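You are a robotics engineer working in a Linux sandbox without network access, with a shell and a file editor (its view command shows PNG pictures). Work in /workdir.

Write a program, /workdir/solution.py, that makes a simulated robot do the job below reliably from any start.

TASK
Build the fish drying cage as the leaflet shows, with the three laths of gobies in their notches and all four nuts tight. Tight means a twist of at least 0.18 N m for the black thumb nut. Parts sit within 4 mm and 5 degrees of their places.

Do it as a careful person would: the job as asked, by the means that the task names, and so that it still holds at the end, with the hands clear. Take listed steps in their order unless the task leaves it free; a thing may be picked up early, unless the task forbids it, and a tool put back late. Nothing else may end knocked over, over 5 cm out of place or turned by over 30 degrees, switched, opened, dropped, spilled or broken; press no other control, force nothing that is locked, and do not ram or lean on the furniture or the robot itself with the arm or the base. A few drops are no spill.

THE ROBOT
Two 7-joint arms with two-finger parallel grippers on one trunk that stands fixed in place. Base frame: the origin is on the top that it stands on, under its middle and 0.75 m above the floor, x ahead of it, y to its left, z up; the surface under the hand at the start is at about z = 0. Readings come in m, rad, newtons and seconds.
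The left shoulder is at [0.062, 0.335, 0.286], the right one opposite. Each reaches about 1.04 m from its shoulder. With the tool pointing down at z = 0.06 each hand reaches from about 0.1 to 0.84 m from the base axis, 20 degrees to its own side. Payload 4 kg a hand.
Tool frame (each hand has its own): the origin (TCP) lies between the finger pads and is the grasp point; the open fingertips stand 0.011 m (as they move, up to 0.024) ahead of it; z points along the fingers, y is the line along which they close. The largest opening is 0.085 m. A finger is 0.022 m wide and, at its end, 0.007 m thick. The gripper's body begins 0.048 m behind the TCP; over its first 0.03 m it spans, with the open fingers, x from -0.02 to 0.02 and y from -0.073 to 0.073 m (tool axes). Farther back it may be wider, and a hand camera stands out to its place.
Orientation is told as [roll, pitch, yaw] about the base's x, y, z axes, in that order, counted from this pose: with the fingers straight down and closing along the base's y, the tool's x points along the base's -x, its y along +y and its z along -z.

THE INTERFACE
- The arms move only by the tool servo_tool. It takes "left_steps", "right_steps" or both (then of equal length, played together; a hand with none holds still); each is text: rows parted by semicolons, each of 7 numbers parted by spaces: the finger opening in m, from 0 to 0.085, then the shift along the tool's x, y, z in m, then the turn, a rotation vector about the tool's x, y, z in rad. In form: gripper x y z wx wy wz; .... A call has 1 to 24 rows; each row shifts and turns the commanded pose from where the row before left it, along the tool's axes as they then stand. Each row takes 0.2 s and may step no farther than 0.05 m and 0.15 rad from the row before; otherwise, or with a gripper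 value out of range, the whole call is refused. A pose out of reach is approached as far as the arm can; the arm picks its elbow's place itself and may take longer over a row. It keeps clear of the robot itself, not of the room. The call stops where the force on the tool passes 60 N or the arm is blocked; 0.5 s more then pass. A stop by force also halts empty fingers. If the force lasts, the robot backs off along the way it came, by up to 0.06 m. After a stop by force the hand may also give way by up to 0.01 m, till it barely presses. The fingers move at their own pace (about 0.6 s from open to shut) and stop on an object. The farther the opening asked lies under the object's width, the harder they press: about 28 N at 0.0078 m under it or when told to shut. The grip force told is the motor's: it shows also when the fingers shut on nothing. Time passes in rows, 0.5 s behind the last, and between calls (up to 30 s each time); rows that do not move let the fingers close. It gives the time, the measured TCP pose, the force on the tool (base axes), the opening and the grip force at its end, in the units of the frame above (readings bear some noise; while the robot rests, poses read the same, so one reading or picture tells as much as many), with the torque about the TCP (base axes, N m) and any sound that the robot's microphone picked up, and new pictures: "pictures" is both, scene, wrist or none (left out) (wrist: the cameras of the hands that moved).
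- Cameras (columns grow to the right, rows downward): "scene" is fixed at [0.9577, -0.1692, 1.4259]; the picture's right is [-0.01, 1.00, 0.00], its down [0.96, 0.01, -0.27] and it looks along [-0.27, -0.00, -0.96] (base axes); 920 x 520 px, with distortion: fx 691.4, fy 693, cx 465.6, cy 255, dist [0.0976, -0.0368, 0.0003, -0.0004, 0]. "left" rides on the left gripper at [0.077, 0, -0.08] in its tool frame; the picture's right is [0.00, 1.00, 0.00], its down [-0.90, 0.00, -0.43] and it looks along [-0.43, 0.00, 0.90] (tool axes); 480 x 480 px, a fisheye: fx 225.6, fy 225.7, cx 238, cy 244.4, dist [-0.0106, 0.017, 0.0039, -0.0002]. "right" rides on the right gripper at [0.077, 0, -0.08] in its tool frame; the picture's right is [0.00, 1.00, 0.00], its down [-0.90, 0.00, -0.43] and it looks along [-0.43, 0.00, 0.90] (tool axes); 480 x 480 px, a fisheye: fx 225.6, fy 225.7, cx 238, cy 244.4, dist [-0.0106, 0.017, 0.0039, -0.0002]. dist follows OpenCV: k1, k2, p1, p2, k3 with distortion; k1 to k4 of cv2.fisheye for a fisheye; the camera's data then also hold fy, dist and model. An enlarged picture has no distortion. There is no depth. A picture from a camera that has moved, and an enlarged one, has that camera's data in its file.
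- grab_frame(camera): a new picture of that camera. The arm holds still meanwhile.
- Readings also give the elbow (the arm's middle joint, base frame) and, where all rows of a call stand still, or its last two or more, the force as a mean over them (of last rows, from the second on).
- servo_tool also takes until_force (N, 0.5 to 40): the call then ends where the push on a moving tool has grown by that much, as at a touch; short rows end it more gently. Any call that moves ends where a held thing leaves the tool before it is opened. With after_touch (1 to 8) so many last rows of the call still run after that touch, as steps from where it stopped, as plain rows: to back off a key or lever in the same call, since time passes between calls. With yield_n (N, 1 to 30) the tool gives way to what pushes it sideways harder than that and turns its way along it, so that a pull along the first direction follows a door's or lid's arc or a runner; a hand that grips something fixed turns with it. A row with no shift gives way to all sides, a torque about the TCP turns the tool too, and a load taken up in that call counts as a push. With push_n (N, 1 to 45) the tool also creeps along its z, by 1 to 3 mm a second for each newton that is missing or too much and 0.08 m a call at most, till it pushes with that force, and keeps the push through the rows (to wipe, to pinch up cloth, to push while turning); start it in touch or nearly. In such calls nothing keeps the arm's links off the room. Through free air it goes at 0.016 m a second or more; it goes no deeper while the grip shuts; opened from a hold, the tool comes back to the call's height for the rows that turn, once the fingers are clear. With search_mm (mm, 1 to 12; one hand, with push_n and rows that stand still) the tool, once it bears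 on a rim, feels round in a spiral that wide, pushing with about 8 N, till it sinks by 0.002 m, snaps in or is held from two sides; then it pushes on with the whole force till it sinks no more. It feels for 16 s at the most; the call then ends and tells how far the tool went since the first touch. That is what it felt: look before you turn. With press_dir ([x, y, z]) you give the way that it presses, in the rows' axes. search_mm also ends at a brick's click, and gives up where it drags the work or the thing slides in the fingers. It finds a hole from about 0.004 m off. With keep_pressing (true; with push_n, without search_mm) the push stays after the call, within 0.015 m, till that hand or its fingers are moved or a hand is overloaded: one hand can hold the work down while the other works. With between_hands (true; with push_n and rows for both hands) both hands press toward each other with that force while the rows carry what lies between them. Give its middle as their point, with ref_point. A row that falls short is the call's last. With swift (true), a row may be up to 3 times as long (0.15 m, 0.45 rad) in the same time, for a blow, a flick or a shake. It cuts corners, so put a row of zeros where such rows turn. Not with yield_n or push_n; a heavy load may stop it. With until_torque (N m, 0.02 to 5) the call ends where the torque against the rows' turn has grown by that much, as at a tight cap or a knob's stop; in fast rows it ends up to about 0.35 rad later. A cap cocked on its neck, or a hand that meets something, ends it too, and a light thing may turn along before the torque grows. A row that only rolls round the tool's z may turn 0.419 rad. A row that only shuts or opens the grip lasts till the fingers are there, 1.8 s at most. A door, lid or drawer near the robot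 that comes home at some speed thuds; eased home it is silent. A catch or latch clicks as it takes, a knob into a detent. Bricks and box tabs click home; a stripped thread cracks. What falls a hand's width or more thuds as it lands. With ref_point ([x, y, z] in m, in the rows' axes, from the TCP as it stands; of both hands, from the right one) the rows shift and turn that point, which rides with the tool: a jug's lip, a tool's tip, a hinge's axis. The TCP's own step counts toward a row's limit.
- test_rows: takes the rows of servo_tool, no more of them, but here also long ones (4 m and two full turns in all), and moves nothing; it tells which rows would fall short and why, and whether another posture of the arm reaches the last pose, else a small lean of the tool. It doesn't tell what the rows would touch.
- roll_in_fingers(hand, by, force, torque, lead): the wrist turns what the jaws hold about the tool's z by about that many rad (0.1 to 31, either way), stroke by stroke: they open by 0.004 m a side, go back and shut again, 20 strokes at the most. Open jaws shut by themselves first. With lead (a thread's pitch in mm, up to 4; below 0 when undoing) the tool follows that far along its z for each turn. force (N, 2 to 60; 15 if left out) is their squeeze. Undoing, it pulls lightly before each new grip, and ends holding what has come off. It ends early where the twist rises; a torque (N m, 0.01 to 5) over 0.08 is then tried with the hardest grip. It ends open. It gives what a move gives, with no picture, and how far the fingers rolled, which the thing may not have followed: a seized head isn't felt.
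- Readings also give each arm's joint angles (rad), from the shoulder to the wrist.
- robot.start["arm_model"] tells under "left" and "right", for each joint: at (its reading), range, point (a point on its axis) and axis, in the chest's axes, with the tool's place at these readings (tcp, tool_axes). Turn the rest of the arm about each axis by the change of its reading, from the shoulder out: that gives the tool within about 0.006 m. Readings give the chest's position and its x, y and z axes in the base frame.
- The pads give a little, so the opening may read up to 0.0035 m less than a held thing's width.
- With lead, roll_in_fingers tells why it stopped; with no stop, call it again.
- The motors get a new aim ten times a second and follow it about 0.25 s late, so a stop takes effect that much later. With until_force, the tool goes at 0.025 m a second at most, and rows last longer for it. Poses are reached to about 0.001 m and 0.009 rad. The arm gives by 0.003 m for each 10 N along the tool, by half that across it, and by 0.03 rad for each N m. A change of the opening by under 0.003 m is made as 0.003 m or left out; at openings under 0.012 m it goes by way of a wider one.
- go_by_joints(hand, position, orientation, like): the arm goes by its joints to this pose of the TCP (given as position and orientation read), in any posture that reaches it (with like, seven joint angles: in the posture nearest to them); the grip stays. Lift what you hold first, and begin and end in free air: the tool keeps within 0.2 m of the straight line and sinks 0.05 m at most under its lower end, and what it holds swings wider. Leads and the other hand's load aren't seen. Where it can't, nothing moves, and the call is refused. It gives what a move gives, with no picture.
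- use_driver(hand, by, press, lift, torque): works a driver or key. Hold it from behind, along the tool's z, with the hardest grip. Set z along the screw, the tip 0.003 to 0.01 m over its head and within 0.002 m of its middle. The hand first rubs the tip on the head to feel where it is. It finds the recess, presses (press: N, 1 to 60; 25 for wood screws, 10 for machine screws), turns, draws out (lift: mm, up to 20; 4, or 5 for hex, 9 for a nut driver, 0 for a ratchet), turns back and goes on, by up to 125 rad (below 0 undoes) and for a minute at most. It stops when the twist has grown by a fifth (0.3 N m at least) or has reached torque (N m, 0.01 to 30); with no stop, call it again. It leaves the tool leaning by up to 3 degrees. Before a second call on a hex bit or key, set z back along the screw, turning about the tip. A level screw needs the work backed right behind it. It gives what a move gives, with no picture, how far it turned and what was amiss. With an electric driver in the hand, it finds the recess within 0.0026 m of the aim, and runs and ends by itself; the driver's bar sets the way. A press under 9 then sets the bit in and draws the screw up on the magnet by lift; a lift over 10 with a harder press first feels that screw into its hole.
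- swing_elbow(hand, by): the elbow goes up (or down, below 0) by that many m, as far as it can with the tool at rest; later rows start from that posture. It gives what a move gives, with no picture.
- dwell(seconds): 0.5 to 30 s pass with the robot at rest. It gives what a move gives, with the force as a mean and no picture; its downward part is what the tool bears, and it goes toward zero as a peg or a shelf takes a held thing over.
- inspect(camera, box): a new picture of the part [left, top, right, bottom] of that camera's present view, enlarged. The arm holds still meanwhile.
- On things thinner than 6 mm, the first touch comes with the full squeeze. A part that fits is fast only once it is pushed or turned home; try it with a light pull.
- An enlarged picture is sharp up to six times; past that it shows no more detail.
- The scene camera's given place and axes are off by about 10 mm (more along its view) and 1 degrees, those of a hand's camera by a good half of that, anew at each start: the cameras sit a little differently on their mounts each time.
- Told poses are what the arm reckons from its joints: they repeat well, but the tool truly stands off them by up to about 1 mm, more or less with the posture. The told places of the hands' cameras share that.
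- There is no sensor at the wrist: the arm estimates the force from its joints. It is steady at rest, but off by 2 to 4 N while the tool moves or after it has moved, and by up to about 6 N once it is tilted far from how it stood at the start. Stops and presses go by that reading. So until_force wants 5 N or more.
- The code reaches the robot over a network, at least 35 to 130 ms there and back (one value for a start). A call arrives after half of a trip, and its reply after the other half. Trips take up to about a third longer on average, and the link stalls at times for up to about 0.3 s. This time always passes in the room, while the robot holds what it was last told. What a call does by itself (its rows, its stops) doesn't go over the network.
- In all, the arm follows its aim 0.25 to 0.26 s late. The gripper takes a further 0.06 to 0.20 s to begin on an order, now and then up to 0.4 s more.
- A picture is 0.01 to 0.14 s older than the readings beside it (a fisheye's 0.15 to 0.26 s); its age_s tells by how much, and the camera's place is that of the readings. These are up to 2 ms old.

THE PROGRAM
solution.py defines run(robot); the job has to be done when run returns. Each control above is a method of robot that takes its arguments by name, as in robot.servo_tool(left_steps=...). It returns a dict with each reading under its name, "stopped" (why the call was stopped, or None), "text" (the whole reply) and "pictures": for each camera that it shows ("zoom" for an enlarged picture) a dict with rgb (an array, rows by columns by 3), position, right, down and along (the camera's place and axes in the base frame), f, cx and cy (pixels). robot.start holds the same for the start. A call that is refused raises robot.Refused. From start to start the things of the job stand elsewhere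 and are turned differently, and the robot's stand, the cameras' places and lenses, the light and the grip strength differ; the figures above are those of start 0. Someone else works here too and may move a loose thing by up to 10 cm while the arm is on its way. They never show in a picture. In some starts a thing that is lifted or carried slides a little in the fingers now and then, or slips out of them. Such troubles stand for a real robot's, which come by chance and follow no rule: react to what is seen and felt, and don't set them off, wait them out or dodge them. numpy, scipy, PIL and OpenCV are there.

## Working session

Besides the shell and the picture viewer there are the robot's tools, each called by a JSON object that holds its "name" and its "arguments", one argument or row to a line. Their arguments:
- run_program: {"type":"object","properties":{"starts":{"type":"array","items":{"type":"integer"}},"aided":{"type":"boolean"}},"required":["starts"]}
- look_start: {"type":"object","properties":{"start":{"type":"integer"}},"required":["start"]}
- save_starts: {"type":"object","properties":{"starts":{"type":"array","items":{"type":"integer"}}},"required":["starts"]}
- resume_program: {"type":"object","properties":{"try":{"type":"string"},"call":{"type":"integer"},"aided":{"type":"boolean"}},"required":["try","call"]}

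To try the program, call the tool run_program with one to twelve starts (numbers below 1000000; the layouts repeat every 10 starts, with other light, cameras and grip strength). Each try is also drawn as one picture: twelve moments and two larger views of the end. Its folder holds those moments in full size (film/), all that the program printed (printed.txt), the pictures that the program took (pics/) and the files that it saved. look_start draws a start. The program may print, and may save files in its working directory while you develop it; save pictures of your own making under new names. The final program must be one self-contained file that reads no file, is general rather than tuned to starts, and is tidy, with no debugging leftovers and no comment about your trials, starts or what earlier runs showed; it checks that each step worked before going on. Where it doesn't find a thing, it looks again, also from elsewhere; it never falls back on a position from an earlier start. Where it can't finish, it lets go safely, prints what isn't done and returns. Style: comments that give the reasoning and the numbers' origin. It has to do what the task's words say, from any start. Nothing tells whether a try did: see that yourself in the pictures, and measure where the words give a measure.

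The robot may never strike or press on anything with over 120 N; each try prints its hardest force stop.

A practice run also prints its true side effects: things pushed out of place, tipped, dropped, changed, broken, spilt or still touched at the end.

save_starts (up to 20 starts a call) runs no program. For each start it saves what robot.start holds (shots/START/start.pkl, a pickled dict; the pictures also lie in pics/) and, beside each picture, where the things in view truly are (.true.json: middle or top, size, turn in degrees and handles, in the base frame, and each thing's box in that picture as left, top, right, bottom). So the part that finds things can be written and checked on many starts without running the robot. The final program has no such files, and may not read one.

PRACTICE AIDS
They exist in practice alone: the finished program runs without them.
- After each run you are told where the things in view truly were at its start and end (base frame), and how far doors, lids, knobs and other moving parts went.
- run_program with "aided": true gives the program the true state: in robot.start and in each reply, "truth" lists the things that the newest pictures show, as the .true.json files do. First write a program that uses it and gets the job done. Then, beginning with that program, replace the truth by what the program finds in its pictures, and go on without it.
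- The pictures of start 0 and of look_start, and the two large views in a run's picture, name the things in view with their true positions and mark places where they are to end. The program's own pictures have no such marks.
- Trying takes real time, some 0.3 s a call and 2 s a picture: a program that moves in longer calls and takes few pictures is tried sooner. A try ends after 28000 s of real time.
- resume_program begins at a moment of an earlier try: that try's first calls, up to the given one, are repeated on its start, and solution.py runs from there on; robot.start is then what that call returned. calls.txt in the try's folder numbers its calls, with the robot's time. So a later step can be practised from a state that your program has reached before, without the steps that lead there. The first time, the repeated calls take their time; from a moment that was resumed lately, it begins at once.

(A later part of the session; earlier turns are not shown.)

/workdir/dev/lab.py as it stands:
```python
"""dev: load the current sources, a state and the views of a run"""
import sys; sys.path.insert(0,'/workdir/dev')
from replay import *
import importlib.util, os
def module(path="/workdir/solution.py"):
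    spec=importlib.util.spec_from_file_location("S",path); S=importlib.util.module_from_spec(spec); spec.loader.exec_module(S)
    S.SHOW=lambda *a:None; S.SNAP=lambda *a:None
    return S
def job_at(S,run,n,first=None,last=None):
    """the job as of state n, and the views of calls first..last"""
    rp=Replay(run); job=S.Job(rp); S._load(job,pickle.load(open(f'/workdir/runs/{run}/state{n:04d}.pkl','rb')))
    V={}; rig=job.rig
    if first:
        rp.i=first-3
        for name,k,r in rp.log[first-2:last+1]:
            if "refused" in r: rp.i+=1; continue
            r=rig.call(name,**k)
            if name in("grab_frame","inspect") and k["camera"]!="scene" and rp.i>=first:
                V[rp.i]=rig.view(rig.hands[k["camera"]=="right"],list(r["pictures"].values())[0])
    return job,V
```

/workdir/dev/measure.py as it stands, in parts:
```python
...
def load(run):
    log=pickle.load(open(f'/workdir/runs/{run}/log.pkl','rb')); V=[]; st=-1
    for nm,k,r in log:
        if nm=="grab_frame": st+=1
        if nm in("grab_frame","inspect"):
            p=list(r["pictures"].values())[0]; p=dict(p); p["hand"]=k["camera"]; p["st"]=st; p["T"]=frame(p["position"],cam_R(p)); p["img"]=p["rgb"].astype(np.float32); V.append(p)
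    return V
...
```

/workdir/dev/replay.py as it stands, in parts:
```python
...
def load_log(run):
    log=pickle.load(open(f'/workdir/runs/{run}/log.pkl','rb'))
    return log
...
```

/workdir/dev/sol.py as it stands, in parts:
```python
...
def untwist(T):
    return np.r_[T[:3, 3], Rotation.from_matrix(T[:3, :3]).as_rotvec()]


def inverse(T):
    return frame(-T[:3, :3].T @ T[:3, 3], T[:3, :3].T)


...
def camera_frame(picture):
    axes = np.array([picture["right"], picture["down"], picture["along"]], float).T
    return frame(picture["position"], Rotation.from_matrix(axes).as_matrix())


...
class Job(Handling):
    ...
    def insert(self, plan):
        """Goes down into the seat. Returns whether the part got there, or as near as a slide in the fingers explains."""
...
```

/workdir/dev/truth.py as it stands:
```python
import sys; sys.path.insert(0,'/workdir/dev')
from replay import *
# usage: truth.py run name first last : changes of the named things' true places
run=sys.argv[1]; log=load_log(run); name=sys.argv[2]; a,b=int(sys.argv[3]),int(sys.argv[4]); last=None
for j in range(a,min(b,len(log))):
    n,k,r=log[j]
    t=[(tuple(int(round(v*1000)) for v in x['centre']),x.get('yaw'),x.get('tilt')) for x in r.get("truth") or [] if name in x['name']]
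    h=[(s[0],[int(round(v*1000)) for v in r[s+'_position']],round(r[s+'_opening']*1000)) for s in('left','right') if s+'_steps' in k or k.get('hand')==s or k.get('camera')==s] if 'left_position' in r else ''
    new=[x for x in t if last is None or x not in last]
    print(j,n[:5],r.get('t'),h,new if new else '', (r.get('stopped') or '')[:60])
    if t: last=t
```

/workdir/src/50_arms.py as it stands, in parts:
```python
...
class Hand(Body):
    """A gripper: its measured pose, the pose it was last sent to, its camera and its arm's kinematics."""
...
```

```bash
cd /workdir; cat > dev/joints.py <<'E'
from replay import *
run,hand,a,b=sys.argv[1],sys.argv[2],int(sys.argv[3]),int(sys.argv[4])
np.set_printoptions(precision=2,suppress=True,linewidth=200)
log=load_log(run)
for i in range(a,min(b+1,len(log))):
    n,k,r=log[i]
    if n in('grab_frame','inspect') or 'refused' in r: continue
    if n=='servo_tool' and hand+'_steps' not in k: continue
    if k.get('hand',hand)!=hand: continue
    print(i,n[:6],np.array(r[hand+'_position']),np.array(r[hand+'_orientation']),np.array(r[hand+'_joint angles']),np.array(r[hand+'_elbow']),(r['stopped'] or '')[:20])
E
python3 dev/joints.py 018_start75 right 560 724; python3 -c "
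import pickle;l=pickle.load(open('runs/018_start75/log.pkl','rb'));print(l[710][2]['text'][:900]); print(l[0][2]['arm_model']['right']['range'])"
```

```text
562 servo_ [ 0.41 -0.26  0.26] [-0.    0.   -1.57] [-0.03  0.19 -0.28  1.81  0.06  1.15  1.31] [ 0.14 -0.34  0.7 ] 
566 servo_ [ 0.47 -0.17  0.26] [-0.    0.   -1.57] [ 0.14  0.38 -0.3   1.57  0.12  1.22  1.11] [ 0.21 -0.31  0.68] 
570 servo_ [0.4  0.03 0.25] [-0.   -0.   -1.57] [ 0.59  0.52 -0.35  1.39  0.18  1.27  0.61] [ 0.23 -0.22  0.65] 
576 servo_ [0.46 0.11 0.09] [ 0.   -0.   -1.57] [ 0.69  0.89 -0.29  1.21  0.26  1.08  0.56] [ 0.31 -0.13  0.55] 
580 servo_ [0.46 0.11 0.08] [ 0.   -0.   -1.57] [ 0.69  0.91 -0.29  1.22  0.27  1.05  0.56] [ 0.32 -0.12  0.54] 
581 servo_ [0.46 0.11 0.04] [ 0.   -0.   -1.57] [ 0.69  0.96 -0.28  1.25  0.28  0.98  0.55] [ 0.33 -0.12  0.53] 
583 servo_ [0.46 0.11 0.05] [ 0.   -0.   -1.57] [ 0.69  0.96 -0.28  1.24  0.28  0.98  0.55] [ 0.33 -0.12  0.53] 
584 servo_ [0.46 0.11 0.05] [ 0.   -0.   -1.57] [ 0.69  0.96 -0.28  1.24  0.28  0.98  0.55] [ 0.33 -0.12  0.53] 
588 servo_ [0.46 0.11 0.08] [ 0.   -0.   -1.57] [ 0.69  0.91 -0.29  1.22  0.27  1.05  0.56] [ 0.32 -0.12  0.55] 
589 servo_ [ 0.47 -0.17  0.27] [ 0.   -0.   -1.57] [ 0.12  0.37 -0.34  1.55  0.13  1.25  1.09] [ 0.21 -0.32  0.68] 
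593 servo_ [ 0.47 -0.17  0.23] [ 0.   -0.   -1.57] [ 0.13  0.4  -0.33  1.62  0.14  1.14  1.08] [ 0.22 -0.32  0.67] 
598 servo_ [ 0.47 -0.17  0.23] [ 0.   -0.   -1.57] [ 0.13  0.41 -0.33  1.63  0.14  1.13  1.07] [ 0.22 -0.32  0.67] 
600 servo_ [ 0.47 -0.17  0.22] [ 0.   -0.   -1.57] [ 0.15  0.42 -0.3   1.66  0.14  1.09  1.08] [ 0.23 -0.31  0.67] 
601 servo_ [ 0.47 -0.17  0.2 ] [ 0.   -0.   -1.57] [ 0.15  0.44 -0.3   1.68  0.15  1.04  1.07] [ 0.23 -0.31  0.67] stopped in row 8 (ri
602 servo_ [ 0.47 -0.17  0.2 ] [ 0.   -0.   -1.57] [ 0.15  0.44 -0.3   1.68  0.15  1.04  1.07] [ 0.23 -0.31  0.67] 
603 servo_ [ 0.47 -0.17  0.2 ] [ 0.   -0.   -1.57] [ 0.15  0.44 -0.3   1.68  0.15  1.04  1.07] [ 0.23 -0.31  0.67] 
604 servo_ [ 0.47 -0.17  0.25] [ 0.   -0.   -1.57] [ 0.14  0.38 -0.31  1.59  0.12  1.19  1.09] [ 0.21 -0.31  0.68] 
605 servo_ [ 0.41 -0.26  0.26] [-0.01 -0.   -1.56] [-0.04  0.2  -0.29  1.81  0.07  1.15  1.31] [ 0.14 -0.34  0.7 ] 
609 servo_ [ 0.47 -0.18  0.26] [-0.01 -0.   -1.56] [ 0.13  0.38 -0.32  1.56  0.13  1.22  1.11] [ 0.21 -0.32  0.68] 
613 servo_ [ 0.59 -0.34  0.25] [-0.01 -0.01 -3.14] [ 0.03  0.57  0.09  1.26 -0.06  1.32  0.07] [ 0.29 -0.33  0.64] 
616 servo_ [ 0.67 -0.28  0.08] [-0.01 -0.01 -3.14] [ 0.11  0.92  0.08  1.14 -0.07  1.09 -0.03] [ 0.39 -0.3   0.54] 
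619 servo_ [ 0.67 -0.28  0.07] [-0.01 -0.01 -3.14] [ 0.11  0.94  0.07  1.15 -0.07  1.06 -0.03] [ 0.4  -0.3   0.53] 
620 servo_ [ 0.67 -0.28  0.03] [-0.01 -0.01 -3.14] [ 0.11  0.98  0.07  1.18 -0.08  0.99 -0.02] [ 0.41 -0.3   0.52] 
622 servo_ [ 0.67 -0.28  0.03] [-0.01 -0.01 -3.14] [ 0.11  0.98  0.07  1.18 -0.08  0.99 -0.02] [ 0.41 -0.3   0.52] 
623 servo_ [ 0.67 -0.28  0.03] [-0.01 -0.01 -3.14] [ 0.11  0.98  0.07  1.18 -0.08  0.99 -0.02] [ 0.41 -0.3   0.52] 
626 servo_ [ 0.67 -0.28  0.07] [-0.01 -0.   -3.14] [ 0.11  0.94  0.07  1.16 -0.07  1.06 -0.03] [ 0.4  -0.3   0.54] 
627 servo_ [ 0.54 -0.08  0.26] [-0.01 -0.01 -2.35] [ 0.42  0.6  -0.13  1.19  0.07  1.37  0.25] [ 0.28 -0.24  0.63] 
630 servo_ [ 0.54 -0.08  0.22] [-0.   -0.01 -2.34] [ 0.42  0.62 -0.13  1.27  0.08  1.26  0.25] [ 0.29 -0.24  0.63] 
634 servo_ [ 0.54 -0.07  0.22] [-0.   -0.01 -2.34] [ 0.42  0.62 -0.13  1.27  0.08  1.26  0.25] [ 0.29 -0.23  0.63] 
636 servo_ [ 0.54 -0.08  0.21] [ 0.   -0.   -2.34] [ 0.42  0.63 -0.13  1.29  0.08  1.23  0.25] [ 0.29 -0.23  0.63] stopped in row 10 (r
639 servo_ [ 0.53 -0.07  0.22] [-0.01 -0.01 -2.35] [ 0.42  0.63 -0.13  1.26  0.07  1.27  0.24] [ 0.29 -0.23  0.63] 
643 servo_ [ 0.54 -0.08  0.22] [ 0.   -0.01 -2.35] [ 0.42  0.62 -0.13  1.27  0.08  1.26  0.25] [ 0.29 -0.24  0.63] 
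645 servo_ [ 0.54 -0.08  0.22] [ 0.   -0.01 -2.35] [ 0.42  0.62 -0.13  1.27  0.08  1.26  0.24] [ 0.28 -0.24  0.63] 
647 servo_ [ 0.54 -0.08  0.2 ] [ 0.   -0.01 -2.35] [ 0.42  0.64 -0.12  1.3   0.08  1.21  0.24] [ 0.29 -0.23  0.63] 
650 roll_i [ 0.54 -0.07  0.2 ] [0.01 0.01 0.27] [ 0.85  0.7   0.69  1.32 -0.46  1.28 -3.02] [ 0.25 -0.13  0.6 ] 
651 roll_i [ 0.54 -0.07  0.2 ] [-0.    0.    0.26] [ 0.86  0.7   0.69  1.33 -0.44  1.27 -3.04] [ 0.24 -0.13  0.61] 
652 roll_i [ 0.54 -0.07  0.2 ] [-0.   -0.01  1.45] [ 0.7   0.65  0.39  1.33 -0.26  1.21 -1.99] [ 0.26 -0.17  0.62] the twist at the wri
653 servo_ [ 0.54 -0.07  0.2 ] [ 0.   -0.01  1.45] [ 0.7   0.65  0.39  1.33 -0.26  1.21 -1.99] [ 0.26 -0.17  0.62] 
654 servo_ [ 0.54 -0.07  0.2 ] [ 0.   -0.01  1.45] [ 0.7   0.65  0.39  1.33 -0.26  1.21 -1.99] [ 0.26 -0.17  0.62] 
655 servo_ [ 0.54 -0.07  0.25] [-0.   -0.01  1.45] [ 0.7   0.61  0.4   1.23 -0.24  1.34 -2.01] [ 0.25 -0.18  0.63] 
656 servo_ [ 0.44 -0.09  0.26] [ 0.   -0.   -2.35] [ 0.44  0.38 -0.18  1.54  0.07  1.22  0.16] [ 0.2  -0.27  0.68] 
659 servo_ [ 0.54 -0.08  0.26] [ 0.   -0.   -2.35] [ 0.41  0.6  -0.15  1.19  0.09  1.36  0.24] [ 0.28 -0.24  0.63] 
662 servo_ [ 0.59 -0.27  0.25] [-0.   -0.    3.14] [ 0.14  0.57  0.06  1.25 -0.03  1.32 -0.09] [ 0.29 -0.3   0.64] 
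665 servo_ [ 0.67 -0.21  0.09] [-0.   -0.    3.14] [ 0.21  0.94  0.05  1.09 -0.05  1.12 -0.17] [ 0.39 -0.26  0.53] 
668 servo_ [ 0.67 -0.21  0.07] [-0.   -0.    3.14] [ 0.21  0.96  0.05  1.11 -0.05  1.08 -0.17] [ 0.4  -0.26  0.53] 
669 servo_ [ 0.67 -0.21  0.04] [-0.   -0.    3.14] [ 0.21  1.    0.05  1.13 -0.05  1.01 -0.17] [ 0.41 -0.26  0.51] 
671 servo_ [ 0.67 -0.21  0.04] [-0.   -0.    3.14] [ 0.21  1.    0.05  1.13 -0.05  1.01 -0.17] [ 0.41 -0.26  0.51] 
672 servo_ [ 0.67 -0.21  0.04] [-0.   -0.    3.14] [ 0.21  1.    0.05  1.13 -0.05  1.01 -0.17] [ 0.41 -0.26  0.51] 
675 servo_ [ 0.67 -0.21  0.07] [-0.   -0.    3.14] [ 0.21  0.95  0.05  1.11 -0.05  1.08 -0.17] [ 0.4  -0.26  0.53] 
676 servo_ [ 0.54 -0.28  0.26] [-0.   -0.    3.14] [ 0.14  0.45  0.05  1.43 -0.02  1.26 -0.1 ] [ 0.24 -0.31  0.66] 
679 servo_ [ 0.54 -0.27  0.22] [ 0.    0.07 -3.13] [ 0.15  0.42  0.04  1.59 -0.01  1.05 -0.1 ] [ 0.23 -0.31  0.67] 
683 servo_ [ 0.54 -0.27  0.21] [ 0.    0.07 -3.13] [ 0.15  0.44  0.04  1.62 -0.01  1.   -0.1 ] [ 0.24 -0.31  0.67] 
686 roll_i [ 0.54 -0.27  0.21] [ 0.02 -0.07 -0.34] [ 0.79  0.63  1.08  1.65 -0.61  1.16 -3.06] [ 0.24 -0.16  0.62] 
687 roll_i [ 0.54 -0.27  0.21] [ 0.02 -0.07 -0.34] [ 0.78  0.62  1.06  1.64 -0.6   1.16 -3.06] [ 0.24 -0.16  0.62] 
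688 roll_i [ 0.54 -0.27  0.21] [-0.03 -0.06  0.17] [ 0.71  0.57  0.91  1.63 -0.48  1.11 -2.65] [ 0.24 -0.18  0.64] the twist at the wri
689 servo_ [ 0.54 -0.27  0.21] [-0.03 -0.06  0.17] [ 0.71  0.57  0.91  1.63 -0.48  1.11 -2.65] [ 0.24 -0.18  0.64] 
690 servo_ [ 0.54 -0.27  0.21] [-0.03 -0.06  0.17] [ 0.71  0.57  0.91  1.63 -0.48  1.11 -2.65] [ 0.24 -0.18  0.64] 
691 servo_ [ 0.54 -0.27  0.26] [-0.03 -0.06  0.17] [ 0.73  0.52  0.95  1.54 -0.43  1.24 -2.7 ] [ 0.22 -0.19  0.65] 
692 servo_ [ 0.34 -0.3   0.26] [-0.05 -0.36  0.18] [ 1.93  0.55  2.44  2.33 -0.65  1.01 -2.15] [-0.   -0.11  0.64] 
693 swing_ [ 0.34 -0.3   0.26] [-0.05 -0.36  0.18] [ 2.74  0.3   2.84  2.33 -0.2   0.75 -2.75] [-0.05 -0.27  0.69] 
694 servo_ [ 0.46 -0.33  0.26] [-0.   -0.01  3.08] [ 2.4  -0.36  2.23  1.73  0.3   1.21 -0.32] [ 0.18 -0.42  0.68] 
695 servo_ [ 0.46 -0.34  0.26] [ 0.   -0.01 -3.14] [ 2.39 -0.37  2.2   1.73  0.32  1.21 -0.27] [ 0.18 -0.42  0.68] 
698 servo_ [ 0.46 -0.34  0.26] [ 0.   -0.01 -3.14] [ 2.39 -0.37  2.2   1.73  0.32  1.21 -0.27] [ 0.18 -0.42  0.68] 
699 swing_ [ 0.46 -0.34  0.26] [ 0.   -0.   -3.14] [ 2.5  -0.33  2.38  1.73  0.24  1.19 -0.18] [ 0.17 -0.4   0.69] 
700 servo_ [ 0.54 -0.27  0.26] [ 0.   -0.01 -3.14] [ 2.74 -0.54  2.37  1.45  0.38  1.31 -0.4 ] [ 0.26 -0.4   0.65] 
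703 servo_ [ 0.54 -0.27  0.26] [ 0.   -0.01 -3.14] [ 2.74 -0.54  2.37  1.45  0.38  1.31 -0.39] [ 0.26 -0.4   0.65] 
704 swing_ [ 0.54 -0.27  0.26] [ 0.   -0.01 -3.14] [ 3.05 -0.46  2.9   1.44  0.11  1.26 -0.16] [ 0.24 -0.33  0.66] 
705 servo_ [ 0.59 -0.2   0.25] [ 0.    0.   -3.14] [ 3.03 -0.66  2.54  1.22  0.36  1.37 -0.46] [ 0.32 -0.34  0.62] 
708 servo_ [ 0.59 -0.2   0.25] [ 0.    0.   -3.14] [ 3.03 -0.66  2.54  1.22  0.36  1.37 -0.46] [ 0.32 -0.34  0.62] 
709 swing_ [ 0.59 -0.2   0.25] [ 0.    0.   -3.14] [ 3.03 -0.66  2.54  1.22  0.36  1.37 -0.46] [ 0.32 -0.34  0.62] 
710 servo_ [ 0.66 -0.15  0.25] [0.   0.   3.14] [ 3.06 -1.09  1.75  0.78  1.11  1.79 -0.7 ] [ 0.43 -0.35  0.49] 
712 servo_ [ 0.66 -0.15  0.26] [0.   0.   3.13] [ 3.06 -1.14  1.59  0.77  1.25  1.87 -0.74] [ 0.44 -0.35  0.47] 
714 servo_ [ 0.66 -0.15  0.26] [0.   0.   3.13] [ 3.07 -1.13  1.59  0.74  1.25  1.88 -0.72] [ 0.44 -0.35  0.47] 
716 servo_ [ 0.66 -0.15  0.26] [-0.01  0.    3.12] [ 3.06 -1.13  1.58  0.74  1.25  1.88 -0.73] [ 0.44 -0.35  0.47] 
718 servo_ [ 0.66 -0.15  0.27] [-0.01  0.01  3.12] [ 3.06 -1.12  1.58  0.74  1.25  1.88 -0.73] [ 0.44 -0.35  0.47] 
720 servo_ [ 0.66 -0.15  0.27] [-0.01  0.01  3.12] [ 3.06 -1.11  1.58  0.74  1.25  1.88 -0.72] [ 0.43 -0.35  0.48] 
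722 servo_ [ 0.66 -0.15  0.28] [-0.02  0.01  3.12] [ 3.06 -1.11  1.58  0.73  1.24  1.89 -0.72] [ 0.43 -0.35  0.48] 
724 servo_ [ 0.66 -0.15  0.28] [-0.01  0.01  3.12] [ 3.06 -1.1   1.58  0.71  1.24  1.9  -0.71] [ 0.43 -0.35  0.48] 
t: 1214.0
left_position: [0.4204, 0.5802, 0.3322]
left_orientation: [0.002, -0.002, 3.14]
left_force: [-0.1, 0.0, 0.2]
left_moment: [0.03, -0.27, -0.2]
left_opening: 0.0265
left_gripper_force: 0.0
left_joint angles: [-0.25, 0.325, 0.517, 1.417, -0.159, 1.443, 0.766]
left_elbow: [0.1921, 0.37, 0.684]
right_position: [0.6609, -0.1474, 0.2495]
right_orientation: [0.001, 0.0, 3.141]
right_force: [-0.9, -0.2, 1.2]
right_moment: [0.08, -0.18, -0.27]
right_opening: 0.0465
right_gripper_force: 0.1
right_joint angles: [3.06, -1.091, 1.752, 0.78, 1.107, 1.789, -0.705]
right_elbow: [0.4299, -0.348, 0.486]
right hand out of reach, approached as far as the arm can: row 5 (row 5: joint 1 at its end (1 is at the shoulder); short by 0.012 m and 0.0 rad)
right joints allow a turn about the tool's z of: [2.269, -3.84]
chest position: [0.0, -0.0001, 0.2858]
chest axes: [[1.0, 0.0, 0.0], [0.0, 1.0, 0.0], [0
[[-3.05433, 3.05433], [-2.19911, 2.19911], [-3.05433, 3.05433], [0.03491, 2.53073], [-3.05433, 3.05433], [-2.04204, 2.04204], [-3.05433, 3.05433]]
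```

```bash
cd /workdir; sed -n 205,236p runs/018_start81/notes.txt | cut -c1-200; python3 dev/truth.py 018_start81 "long" 366 396 | grep -v "None   $" | cut -c1-170; echo; for r in runs/017* runs/018*; do awk -v r=$r '/ pick /{k=$3" "$4} /peck/{n++} /placed/{if(n>1)print r,k,n; n=0} /SETBACK/{if(n>1)print r,k,n,"setback"; n=0}' $r/notes.txt; done
```

```text
   call 352 servo_tool STOP stopped in row 21 (right hand): touch | t: 447.4
   home True [ 1.2 -1.3 -0.1 -5.5 -2.7  1.5] [ 1.  -1.5  2.5]
== state 355 t 450.2 inspect
   base 0.81 [471.4  26.3  28.3] 1572
   refit 0.90 0.90 [ 0.5 -0.4 -0.1 -5.   1.7  0.2] [ 0.5 -0.4 -0.1 -5.   1.7  0.2]
#362    placed long panel share 0.90 [ 0.5 -0.5 -0.1 -5.   1.7 -0.5]
== state 362 t 455.1 fill
plan 
#369 pick long panel right share 0.94 moved [-0.3  2.3  0.9 89.2 -1.7 -0.2] [ 493.4 -264.7    8.4]
   miss [-0.6 -0.4 -0.4 -1.7 -3.4 -4.4]
   there 0.93 251
   opening 6.1 18.4 [ 1.4 -0.4  1.3]
   refit 0.91 0.91 [-0.3 -0.  -0.  -3.9  0.2 -0.6] [-0.3 -0.  -0.  -3.9  0.2 -0.6]
#376    held share 0.91 [1.  0.  0.5 0.  0.1 0. ] -> [ 0.7 -0.   0.4 -3.9  0.3 -0.6]
   refit 0.86 0.69 [-0.4  0.9 -1.3  7.4  0.9  4.8] [-0.1  0.4  9.2  3.7  0.   0.9]
   refit 0.86 0.86 [ 0.1  0.2 -0.8  3.2  0.7 -1.2] [ 0.1  0.2 -0.8  3.2  0.7 -1.2]
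#380 far share 0.86 [ 0.3  1.  -1.7  6.7  1.9  3. ] [-3.   0.1 -0.5]
   base 0.82 [471.2  25.9  28.3] 1571
   base 0.83 [471.2  25.8  28.3] 1571
   miss [ 1.1  0.4  1.3  2.1 -2.1 -0.6]
   miss [ 0.8  0.7  1.8 -0.8 -5.6  0.7]
   miss [ 1.  -0.   1.1 -1.   0.9  2.1]
   miss [ 0.9 -0.   1.3  1.  -1.1  2.6]
   call 391 servo_tool STOP stopped in row 5 (right hand): touch | t: 489.9
#391    peck True [ 2.8 -0.4 14.7 -2.7 -6.8  3. ] [-0.6  2.2  0.6]
   home True [  2.9  -0.1 149.7  -2.7  -6.8   3. ] [-0.6  2.2  0.6]
   levelled at 126.10726597787267
   refit 0.85 0.78 [-0.2 -0.5 -1.2 -0.3  0.7 -5.3] [  0.4   0.1 -10.   -2.6   0.2  -0.5]
   refit 0.87 0.87 [-0.   0.1 -0.  -0.   0.4 -1.2] [-0.   0.1 -0.  -0.   0.4 -1.2]
   base 0.75 [471.8  25.1  28.3] 1560
   miss [-2.  -1.  -1.7 -8.8  9.3 29.3]
   miss [-0.1  1.7 -0.3  7.5  2.9 -5.3]
366 inspe None  [((407, 26, 95), 90.0, 0), ((503, -265, 74), 90.0, 8)] 
367 servo 464.6 [('r', [506, -266, 187], 24)]  
370 servo 466.9 [('r', [505, -266, 173], 43)]  
371 servo 469.5 [('r', [503, -266, 138], 43)]  
373 servo 471.0 [('r', [503, -266, 138], 6)] [((498, -265, 74), 90.0, 4)] 
374 servo 471.8 [('r', [503, -266, 138], 6)]  
377 servo 474.7 [('r', [505, -266, 174], 6)] [((500, -265, 98), 90.0, 4)] 
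378 servo 478.5 [('r', [537, 25, 342], 6)] [((536, 20, 263), 90.0, 1)] 
381 servo 482.5 [('r', [536, 26, 308], 6)] [((536, 21, 229), 90.0, 0)] 
385 servo 485.5 [('r', [535, 26, 308], 6)]  
387 servo 486.8 [('r', [536, 26, 307], 6)]  
389 servo 488.1 [('r', [536, 26, 308], 6)]  
391 servo 489.9 [('r', [536, 28, 306], 6)] [((536, 22, 228), 90.0, 1)] stopped in row 5 (right hand): the force on the tool changed
392 servo 491.1 [('r', [536, 26, 307], 6)] [((536, 21, 229), 91.0, 0)] 
393 servo 491.9 [('r', [541, 26, 307], 6)] [((539, 21, 229), 90.0, 2)] 
394 servo 495.7 [('r', [540, 31, 282], 6)] [((407, 22, 99), 90.0, 2), ((539, 23, 213), 90.0, 10)] 
395 servo 497.1 [('r', [537, 23, 304], 6)] [((408, 26, 95), 90.0, 0), ((539, 21, 234), 91.0, 4)] 

runs/017_start60 post right 2
runs/017_start60 long panel 2
runs/017_start62 post left 2
runs/017_start62 short panel 2
runs/017_start62 long panel 16 setback
runs/017_start62 long panel 16 setback
runs/017_start63 post right 2
runs/017_start66 long panel 2
runs/017_start66 long panel 2
runs/017_start68 post right 2
runs/017_start69 post right 2
runs/017_start70 post right 2
runs/018_start71 nut left 2
runs/018_start72 nut left 6
runs/018_start73 nut right 2
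runs/018_start73 nut right 7
runs/018_start74 post right 2
runs/018_start75 nut right 2
runs/018_start76 nut left 4
runs/018_start79 nut right 4
runs/018_start81 long panel 7 setback
runs/018_start82 post right 10
runs/018_start83 nut right 7
runs/018_start83 nut right 4
```

```bash
cd /workdir; echo == 82; grep -n -B22 -A60 -m1 "SETBACK" runs/018_start82/notes.txt | cut -c1-230
```

```text
== 82
61-   refit 0.66 0.66 [ 1.7 -0.  -0.   5.  -0.3  0.5] [ 1.7  0.  -0.   5.2 -0.5  0.6]
62-#85    held share 0.66 [-3.4  0.   7.6  0.  -2.6  0. ] -> [-1.7 -0.   7.6  5.  -2.9  0.5]
63-   refit 0.77 0.96 [ 0.5  0.1 -2.   0.2 -0.6  0. ] [ 2.   0.3 -7.1  2.9  0.3  0.1]
64-   refit 0.96 0.96 [-0.   0.   0.   0.3  0.2 -0. ] [-0.   0.   0.   0.3  0.2 -0. ]
65-#90 far share 0.96 [ 0.3  0.3  0.5  8.3 -2.4  0.6] [ 0.8 -0.9 -1.3]
66-   base 0.80 [468.7  24.3  28.4] 1568
67-   base 0.80 [468.6  24.2  28.4] 1570
68-   miss [ 0.1  3.5 -7.5  0.4 -4.3 -0.4]
69-   miss [-1.   0.7  0.1  2.8  1.7  0.2]
70-   miss [ 0.1 -0.2  0.5  3.2  1.2  0.3]
71-#100    peck False [ 1.  -4.1 -0.9  0.9  0.5 -1.2] [-0.5  0.1 -0.6]
72-   miss [ 0.4 -0.3 -7.1  3.   1.2 -0. ]
73-   miss [ 0.2 -0.4 -0.2  2.7  1.2  0.1]
74-   miss [-0.1  0.  -7.   3.2  1.3 -0.1]
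75-   miss [-0.3  0.   0.8  2.5  1.2 -0.2]
76-   miss [-0.1 -0.3 -7.1  3.1  1.5  0.3]
77-   miss [-0.2 -0.2  0.1  2.9  1.   0.1]
78-   home False [ 0.1 -2.9  4.7  2.9  0.5 -1.2] [ 0.7 -0.4 -0.5]
79-== state 116 t 162.9 inspect
80-   base 0.71 [468.7  23.6  26.7] 1568
81-   refit 0.98 0.98 [-0.1  0.  -5.1 -0.8  0.5 -4. ] [-0.1  0.  -5.1 -0.8  0.6 -4.2]
82-#124    placed post share 0.98 [-0.1  0.  -5.1 -0.8  0.5 -4. ]
83:SETBACK #124 the post does not sit
84-   base 0.80 [472.2  24.6  26.7] 1573
85-== state 143 t 195.8 fill
86-plan [('right', array([   0. ,   -8. ,  134.4, -114.9,  114.9,   22.9]), 24.0), ('left', array([  0. ,  15. ,  67. ,  69.3,  69.3, -69.3]), 24.0), ('right', array([  -0. ,   -0. ,  127. , -127.3,  127.3,    0. ]), 24.0)]
87-#152 pick post right share 0.94 moved [ 0.2  2.6  0.9 -0.4  0.2 -5.1] [530.8 -76.4  22.3]
88-   miss [-3.   1.   7.  -4.6  2.5 -4.2]
89-   miss [-0.3  0.8  0.3 -5.   2.2 -4.2]
90-   there 0.62 110
91-   opening 24.1 39.5 [-1.4  1.4 -0.9]
92-   refit 0.61 0.73 [ 2.5  0.1 -0.   5.   0.1 -3.9] [ 3.9 -0.  -0.   2.7  0.3 -2.5]
93-#162    held share 0.73 [-2.8  0.   6.7  0.  -4.1  0. ] -> [ 1.1 -0.   6.6  2.7 -3.7 -2.5]
94-SETBACK #169 go_by_joints was refused: it found no way there; nothing moved
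95-   base 0.82 [477.3  26.   26.7] 1620
96-== state 188 t 256.0 fill
97-plan [('right', array([   0. ,   -8. ,  134.4, -114.9,  114.9,   22.9]), 24.0), ('left', array([  0. ,  15. ,  67. ,  69.3,  69.3, -69.3]), 24.0), ('right', array([   0.,   -0.,  127., -180.,    0.,    0.]), 24.0)]
98-   refit 0.61 0.91 [-0.7  0.1 -0.2 -4.   0.3 -1.3] [  1.6   0.2  -8.1  -0.3 -67.8   8.9]
99-#199 meeting share 0.91 [  2.7   0.2  -1.5   2.3 -71.5   6.3]
100-   refit 0.93 0.93 [-0.4 -0.   0.2 -2.7 -2.  -7.9] [-0.4 -0.   0.3 -2.7 -2.  -7.9]
101-#202    taker share 0.93 [  2.3   0.1  -1.3  -0.1 -73.6  -1.7]
102-   miss [-0.4  0.3  0.3  4.3  2.8  0.1]
103-   there 0.84 216
104-   opening 24.1 40.0 [ 0.  -1.2  2.6]
105-   refit 0.94 0.94 [ 0.1 -0.1 -0.   0.4  0.   1.9] [ 0.1 -0.1 -0.   0.4  0.   1.9]
106-#209    held share 0.94 [ 0.2  0.  -0.2  0.  -2.9  0. ] -> [ 0.3 -0.1 -0.3  0.4 -2.9  1.9]
107-   refit 0.76 0.75 [-0.  -0.3  0.1 -0.1  8.6  5.9] [-0.  -0.3  0.2 -1.4  8.6  5.9]
108-#226 meeting share 0.76 [ 0.3 -0.4 -0.1  0.3  5.7  7.9]
109-   refit 0.92 0.92 [ 7.7 -3.8  0.4 -1.8 -9.5 -6.9] [ 7.8 -3.8  0.4 -1.8 -9.5 -6.8]
110-#230    taker share 0.92 [ 8.1 -4.1  0.3 -1.4 -3.8  1. ]
111-   miss [-3.8  0.1  6.8 -2.1 -2.2 -2.6]
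112-   miss [ 0.4  0.4 -0.2 -2.2 -2.2 -2.4]
113-   there 0.84 126
114-   opening 24.1 40.0 [ 1.2  0.  -0.4]
115-   refit 0.71 0.71 [ 0.8 -0.2 -0.   0.5 -0.2 -0.4] [ 0.8 -0.2 -0.   0.5 -0.2 -0.4]
116-#240    held share 0.71 [-3.7  0.   7.3  0.   2.1  0. ] -> [-2.9 -0.2  7.3  0.5  1.9 -0.4]
117-   refit 0.85 0.85 [ 0.7  0.1 -1.8 -1.3 -1.5  0.5] [ 0.7  0.1 -1.8 -1.3 -1.5  0.5]
118-   refit 0.90 0.75 [ 0.7  0.1 -1.2  0.2 -2.6  0.4] [-2.1 -0.  -0.1 -2.1 77.4  0.2]
119-#251 far share 0.90 [-1.5  0.1  4.3 -0.5 -2.2  0.5] [ 0.4 -1.2 -1.1]
120-   base 0.74 [474.6  26.   26.7] 1628
121-   base 0.71 [474.7  26.1  26.7] 1628
122-   miss [-3.9 -0.2 -6.7  0.5  2.3 -1.2]
123-   miss [ 0.3 -0.3 -0.3  0.6  2.7 -1.2]
124-#259    peck False [ 3.8  0.4 -0.6  1.5  0.7 -2. ] [-0.7 -0.4 -0.7]
125-   call 260 servo_tool STOP stopped in row 1 (right hand): touch | t: 360.6
126-   home True [  3.1   0.3 154.6  -0.5   1.7  -2. ] [-0.5 -0.4  0.3]
127-   refit 0.89 0.89 [ 0.5  0.1 -0.6 -0.4 -5.5 -0.1] [ 0.5  0.1 -0.6 -0.4 -5.5 -0.1]
128-   refit 0.89 0.89 [ 0.5  0.  -0.5 -0.1 -2.8 -0.1] [ 0.5  0.  -0.5 -0.1 -2.8 -0.1]
129-   base 0.69 [475.   25.9  26.7] 1628
130-   miss [ 0.1 -1.3  0.4 -0.1 10.8 -0.9]
131-   miss [ 1.   0.5  0.9  1.8 -1.3  7.9]
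132-   miss [-0.3  0.3  1.   1.9 -1.2 -1.2]
133-#270    peck False [ 3.2  0.9 -1.   3.  -3.  -2. ] [-0.1 -2.5 -2.2]
134-   call 271 servo_tool STOP stopped in row 1 (right hand): touch | t: 369.4
135-   home True [  2.3   0.9 155.7   3.   -1.   -2. ] [-0.6 -1.9 -1. ]
136-   refit 0.90 0.90 [ 0.3  0.   0.   0.2 -2.5  0.4] [ 0.3  0.   0.   0.2 -2.5  0.4]
137-   refit 0.90 0.90 [ 0.1  0.  -0.   0.1 -1.1  0.2] [ 0.1  0.  -0.   0.1 -1.1  0.2]
138-   base 0.71 [475.   25.9  26.7] 1628
139-   miss [ -1.8  -0.2   1.2  -3.2   4.8 -10.1]
140-   miss [-0.4 -0.   0.9 -2.8  4.8 -1.4]
141-#279    peck False [ 4.8  0.6 -1.1 -2.7  1.5 -2.4] [-0.3 -0.4 -2.3]
142-   call 280 servo_tool STOP stopped in row 1 (right hand): touch | t: 377.0
143-   home True [  3.8   0.7 155.8  -2.7   3.5  -2.4] [-0.4 -0.7 -1.1]
```

```bash
cd /workdir; cat > /tmp/q.py <<'E'
import sys; sys.path.insert(0,'/workdir/dev')
from lab import *
S=module(); np.set_printoptions(precision=1,suppress=True,linewidth=200)
import glob
L=[(os.path.basename(os.path.dirname(p)),pickle.load(open(p,'rb'))) for p in sorted(glob.glob('shots/*/start.pkl'))]
for r in sorted(glob.glob('runs/018*')): 
    f=sorted(glob.glob(r+'/state*.pkl'))[0]; L.append((r[5:],pickle.load(open(f,'rb'))['start']))
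for n,st in L:
    out=[]
    for name in('left','right'):
        h=S.Hand(name,st); M=S.inverse(h.pose)@S.camera_frame(st['pictures'][name]); d=S.untwist(S.inverse(S.TOLD_MOUNT)@M)*1e3
        out.append((M[:3,3]*1e3,d[3:],round(st['pictures'][name]['f'])))
    if n.startswith('018') or max(np.abs(o[0]-(77,0,-79.7)).max() for o in out)>1: print(n,*out[0],*out[1])
print(len(L))
E
python3 /tmp/q.py; cat dev/holds.py dev/t10.py dev/cases.py
```

```text
27 [ 79.3   0.1 -79. ] [-1.9  0.6  1.5] 226 [ 77.2  -0.5 -79.8] [-1.   1.2  0.4] 226
018_start71 [ 77.2   0.1 -79.4] [-0.  -0.1  1.4] 226 [ 77.1  -0.  -79.6] [-0.2 -0.7  1.6] 226
018_start72 [ 76.9  -0.5 -79.6] [-0.3 -0.1 -1.1] 226 [ 76.7   0.  -79.7] [-0.8  0.2 -1.3] 226
018_start73 [ 77.4  -0.4 -79.4] [ 0.1 -0.3  1.1] 226 [ 76.9  -0.3 -80. ] [ 1.1 -0.3 -0.1] 226
018_start74 [ 76.4   0.4 -79.7] [ 0.1 -0.7  0.7] 226 [ 77.1   0.2 -79.8] [ 0.4  0.3 -0.5] 226
018_start75 [ 77.5  -0.3 -79.3] [-0.4  2.  -0.7] 226 [ 77.3  -0.1 -79.7] [ 0.3  1.2 -1.1] 226
018_start76 [ 76.7   0.8 -79.5] [ 0.8 -1.4 -1.5] 226 [ 77.6   0.3 -79.6] [ 0.8 -1.2 -0.1] 226
018_start78 [ 76.6  -0.9 -79.6] [ 1.5 -1.5 -0.3] 226 [ 76.4  -0.2 -79.7] [ 1.1 -1.2 -0.3] 226
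018_start79 [ 76.5  -0.  -79.6] [ 0.3 -1.2  1.8] 226 [ 76.5   0.  -79.9] [1.2 1.5 0.7] 226
018_start80 [ 77.    0.7 -80.1] [ 0.5 -0.5 -0.8] 226 [ 77.3   0.3 -80. ] [ 0.2 -0.9 -0.1] 226
018_start81 [ 76.8   0.4 -79.9] [0.3 1.3 0.2] 226 [ 77.5   0.2 -79.6] [ 1.   0.6 -0.4] 226
018_start82 [ 76.8  -0.3 -79.5] [ 1.5  0.4 -1.4] 226 [ 73.2  -0.4 -72.6] [ 1.   0.7 -1.8] 226
018_start83 [ 77.4   0.  -79.5] [0.2 0.3 0.9] 226 [ 76.9  -0.4 -79.9] [ 1.1  0.9 -0.1] 226
32
import sys; sys.path.insert(0,'/workdir/dev')
from replay import *
import re,glob
from scipy.spatial.transform import Rotation
np.set_printoptions(precision=1,suppress=True,linewidth=200)
NAME={'post':'post','short panel':'short','long panel':'long','lath':'lath','roof':'roof','nut':'nut'}
def rel(log,i,hand,kind):
    for j in range(i,i-12,-1):
        if 'left_position' in log[j][2]: r=log[j][2]; break
    p=np.array(r[hand+'_position']); Rm=Rotation.from_euler('xyz',r[hand+'_orientation']).as_matrix()@np.diag([-1,1,-1])
    for j in range(i,i-5,-1):
        t=[x for x in log[j][2].get('truth') or [] if NAME[kind] in x['name'] and np.linalg.norm(np.array(x['centre'])-p)<0.09]
        if t: return Rm.T@(np.array(t[0]['centre'])-p)*1e3,t[0]['tilt']
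    return np.full(3,np.nan),None
for f in sorted(glob.glob('/workdir/runs/'+sys.argv[1]+'*/notes.txt')):
    run=f.split('/')[-2]; log=None
    for l in open(f):
        m=re.search(r'pick (.*?) (left|right) share',l)
        if m: kind,hand=m.groups()
        m=re.search(r'#(\d+) +held share.*-> \[(.*)\]',l)
        if m: i0=int(m.group(1)); h0=np.array(m.group(2).split(),float)
        m=re.search(r'#(\d+) far share ([\d.]+) \[(.*?)\]',l)
        if m:
            i=int(m.group(1)); h=np.array(m.group(3).split(),float); log=log or load_log(run)
            a,_=rel(log,i0,hand,kind); b,tilt=rel(log,i,hand,kind)
            if np.abs(h-h0)[[0,2]].max()>1.5 or abs(h-h0)[4]>20 or np.nanmax(np.r_[np.abs(b-a)[[0,2]],0])>2: print(run,i,kind,'est',(h-h0)[[0,2,4]],'true',(b-a)[[0,2]],tilt)
from cases import *
S=module(); np.set_printoptions(precision=1,suppress=True,linewidth=200); E={}
import time; t0=time.time()
kinds=sys.argv[1].split(',')
def variant(name,V,hold,B):
    pivot=0 if hold.grasp.width<0.01 else 80
    if name=='a':
        for _ in range(2): s=S.refit(V,hold.part,hold,(2,0,10,0,pivot,0),(0.3,0.2,0.2,3,2,2),B,0.03)
    if name=='b':
        for _ in range(2): s=S.refit(V,hold.part,hold,(0,0,10,0,pivot,0),(0.3,0.2,2,3,2,2),B,0.01)
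    if name=='c':
        first=hold.pose; R=[]
        for dz in range(0,22,3):
            hold.pose=first@S.shift(z=dz*1e-3); S.fit(V,[hold.part],{hold:(0.3,0.2,1.5,3,2,2)},B,(1.0,0.7,0.5,0.3)); R.append((S.agreement(V,hold.part,B)[0]+0.02*(dz==0),hold.pose))
        s,hold.pose=max(R,key=lambda r:r[0])
    return s
for c in list(cases('017',kinds))+list(cases('015',kinds)):
    job,_=job_at(S,c['run'],c['state']); log=job.rig.robot.log; hand=job.rig.hands[c['hand']=='right']
    part=min(job.bench.of_kind(c['kind']),key=lambda p:np.linalg.norm(p.place()[:3,3]-c['at']))
    V=views_at(S,job,log,c['held']); part.pose[:3,3]=c['at']
    g=min(S.top_grasps(c['kind']),key=lambda g:np.abs((part.pose@g.pose)[:3,:3]-hand.pose[:3,:3]).sum())
    hold=hand.load=S.Hold(hand,part,g); hold.pose=S.twist(c['h0']); B=job.bench.bodies()
    S.refit(V,part,hold,(4,0,0,0,0,0),(1,0.4,0.1,3,1,4),B,0.01); h0=hold.pose
    def err(i):
        mid=S.apply(part.place(),part.shape.middle); t=truth_at(log,i,c['kind'],mid)
        return hand.pose[:3,:3].T@(mid-t['centre'])*1e3 if t else np.full(3,np.nan)
    e0=err(c['held'])
    V=views_at(S,job,log,c['far']); hold.pose=h0; slide=e0-err(c['far']); out=[]
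    for name in 'abc':
        hold.pose=h0; s=variant(name,V,hold,B); e=err(c['far']); E.setdefault(name,[]).append([*e,s]); out.append((name,round(float(s),2),(e-e0*(0,0,1))[[0,2]]))
    if abs(slide[2])>2 or abs(e0[0])>1.8 or max(np.abs(o[2]).max() for o in out)>2.2: print(c['run'],c['far'],c['kind'],'e0',e0,'slide %.1f'%slide[2],*[f"{a} {b} {d}" for a,b,d in out])
for n in E: A=np.array(E[n]); print(n,len(A),np.nanmean(A,0),np.nanstd(A,0),np.percentile(A[:,3],[0,10,50])*100)
"""dev: the pick / held / far moments of runs, with truth"""
from lab import *
import re,glob
from scipy.spatial.transform import Rotation
NAME={'post':'post','short panel':'short','long panel':'long','lath':'lath','roof':'roof','nut':'nut'}
def cases(prefix,kinds):
    for f in sorted(glob.glob('/workdir/runs/'+prefix+'*/notes.txt')):
        run=f.split('/')[-2]; c=None; state=None
        for l in open(f):
            if l.startswith('== state'): state=int(l.split()[2])
            if l.startswith('SETBACK'): break
            m=re.search(r'#(\d+) pick (.*?) (left|right) share.*\[(.*)\]',l)
            if m: c=dict(run=run,state=state,pick=int(m.group(1)),kind=m.group(2),hand=m.group(3),at=np.array(re.findall(r'-?[\d.]+',m.group(4)),float)*1e-3)
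            m=re.search(r'#(\d+) +held share.*-> \[(.*)\]',l)
            if m: c['held']=int(m.group(1)); c['h0']=np.array(m.group(2).split(),float)*1e-3
            m=re.search(r'#(\d+) far share',l)
            if m and c and 'far' not in c:
                c['far']=int(m.group(1))
                if c['kind'] in kinds: yield c
def burst(log,i):
    j=i
    while log[j][0]!='grab_frame': j-=1
    return j,i
def truth_at(log,i,kind,near):
    for j in range(i,i-6,-1):
        t=[x for x in log[j][2].get('truth') or [] if NAME[kind] in x['name']]
        t=[x for x in t if np.linalg.norm(np.array(x['centre'])-near)<0.03]
        if t: return t[0]
def views_at(S,job,log,i):
    rp=job.rig.robot; a,b=burst(log,i); k=a
    while 'left_position' not in log[k][2]: k-=1
    rp.i=k-1; V=[]
    for name,kw,r in log[k:b+1]:
        r=job.rig.call(name,**kw)
        if rp.i>=a: V.append(job.rig.view(job.rig.hands[kw['camera']=='right'],list(r['pictures'].values())[0]))
    return V
```

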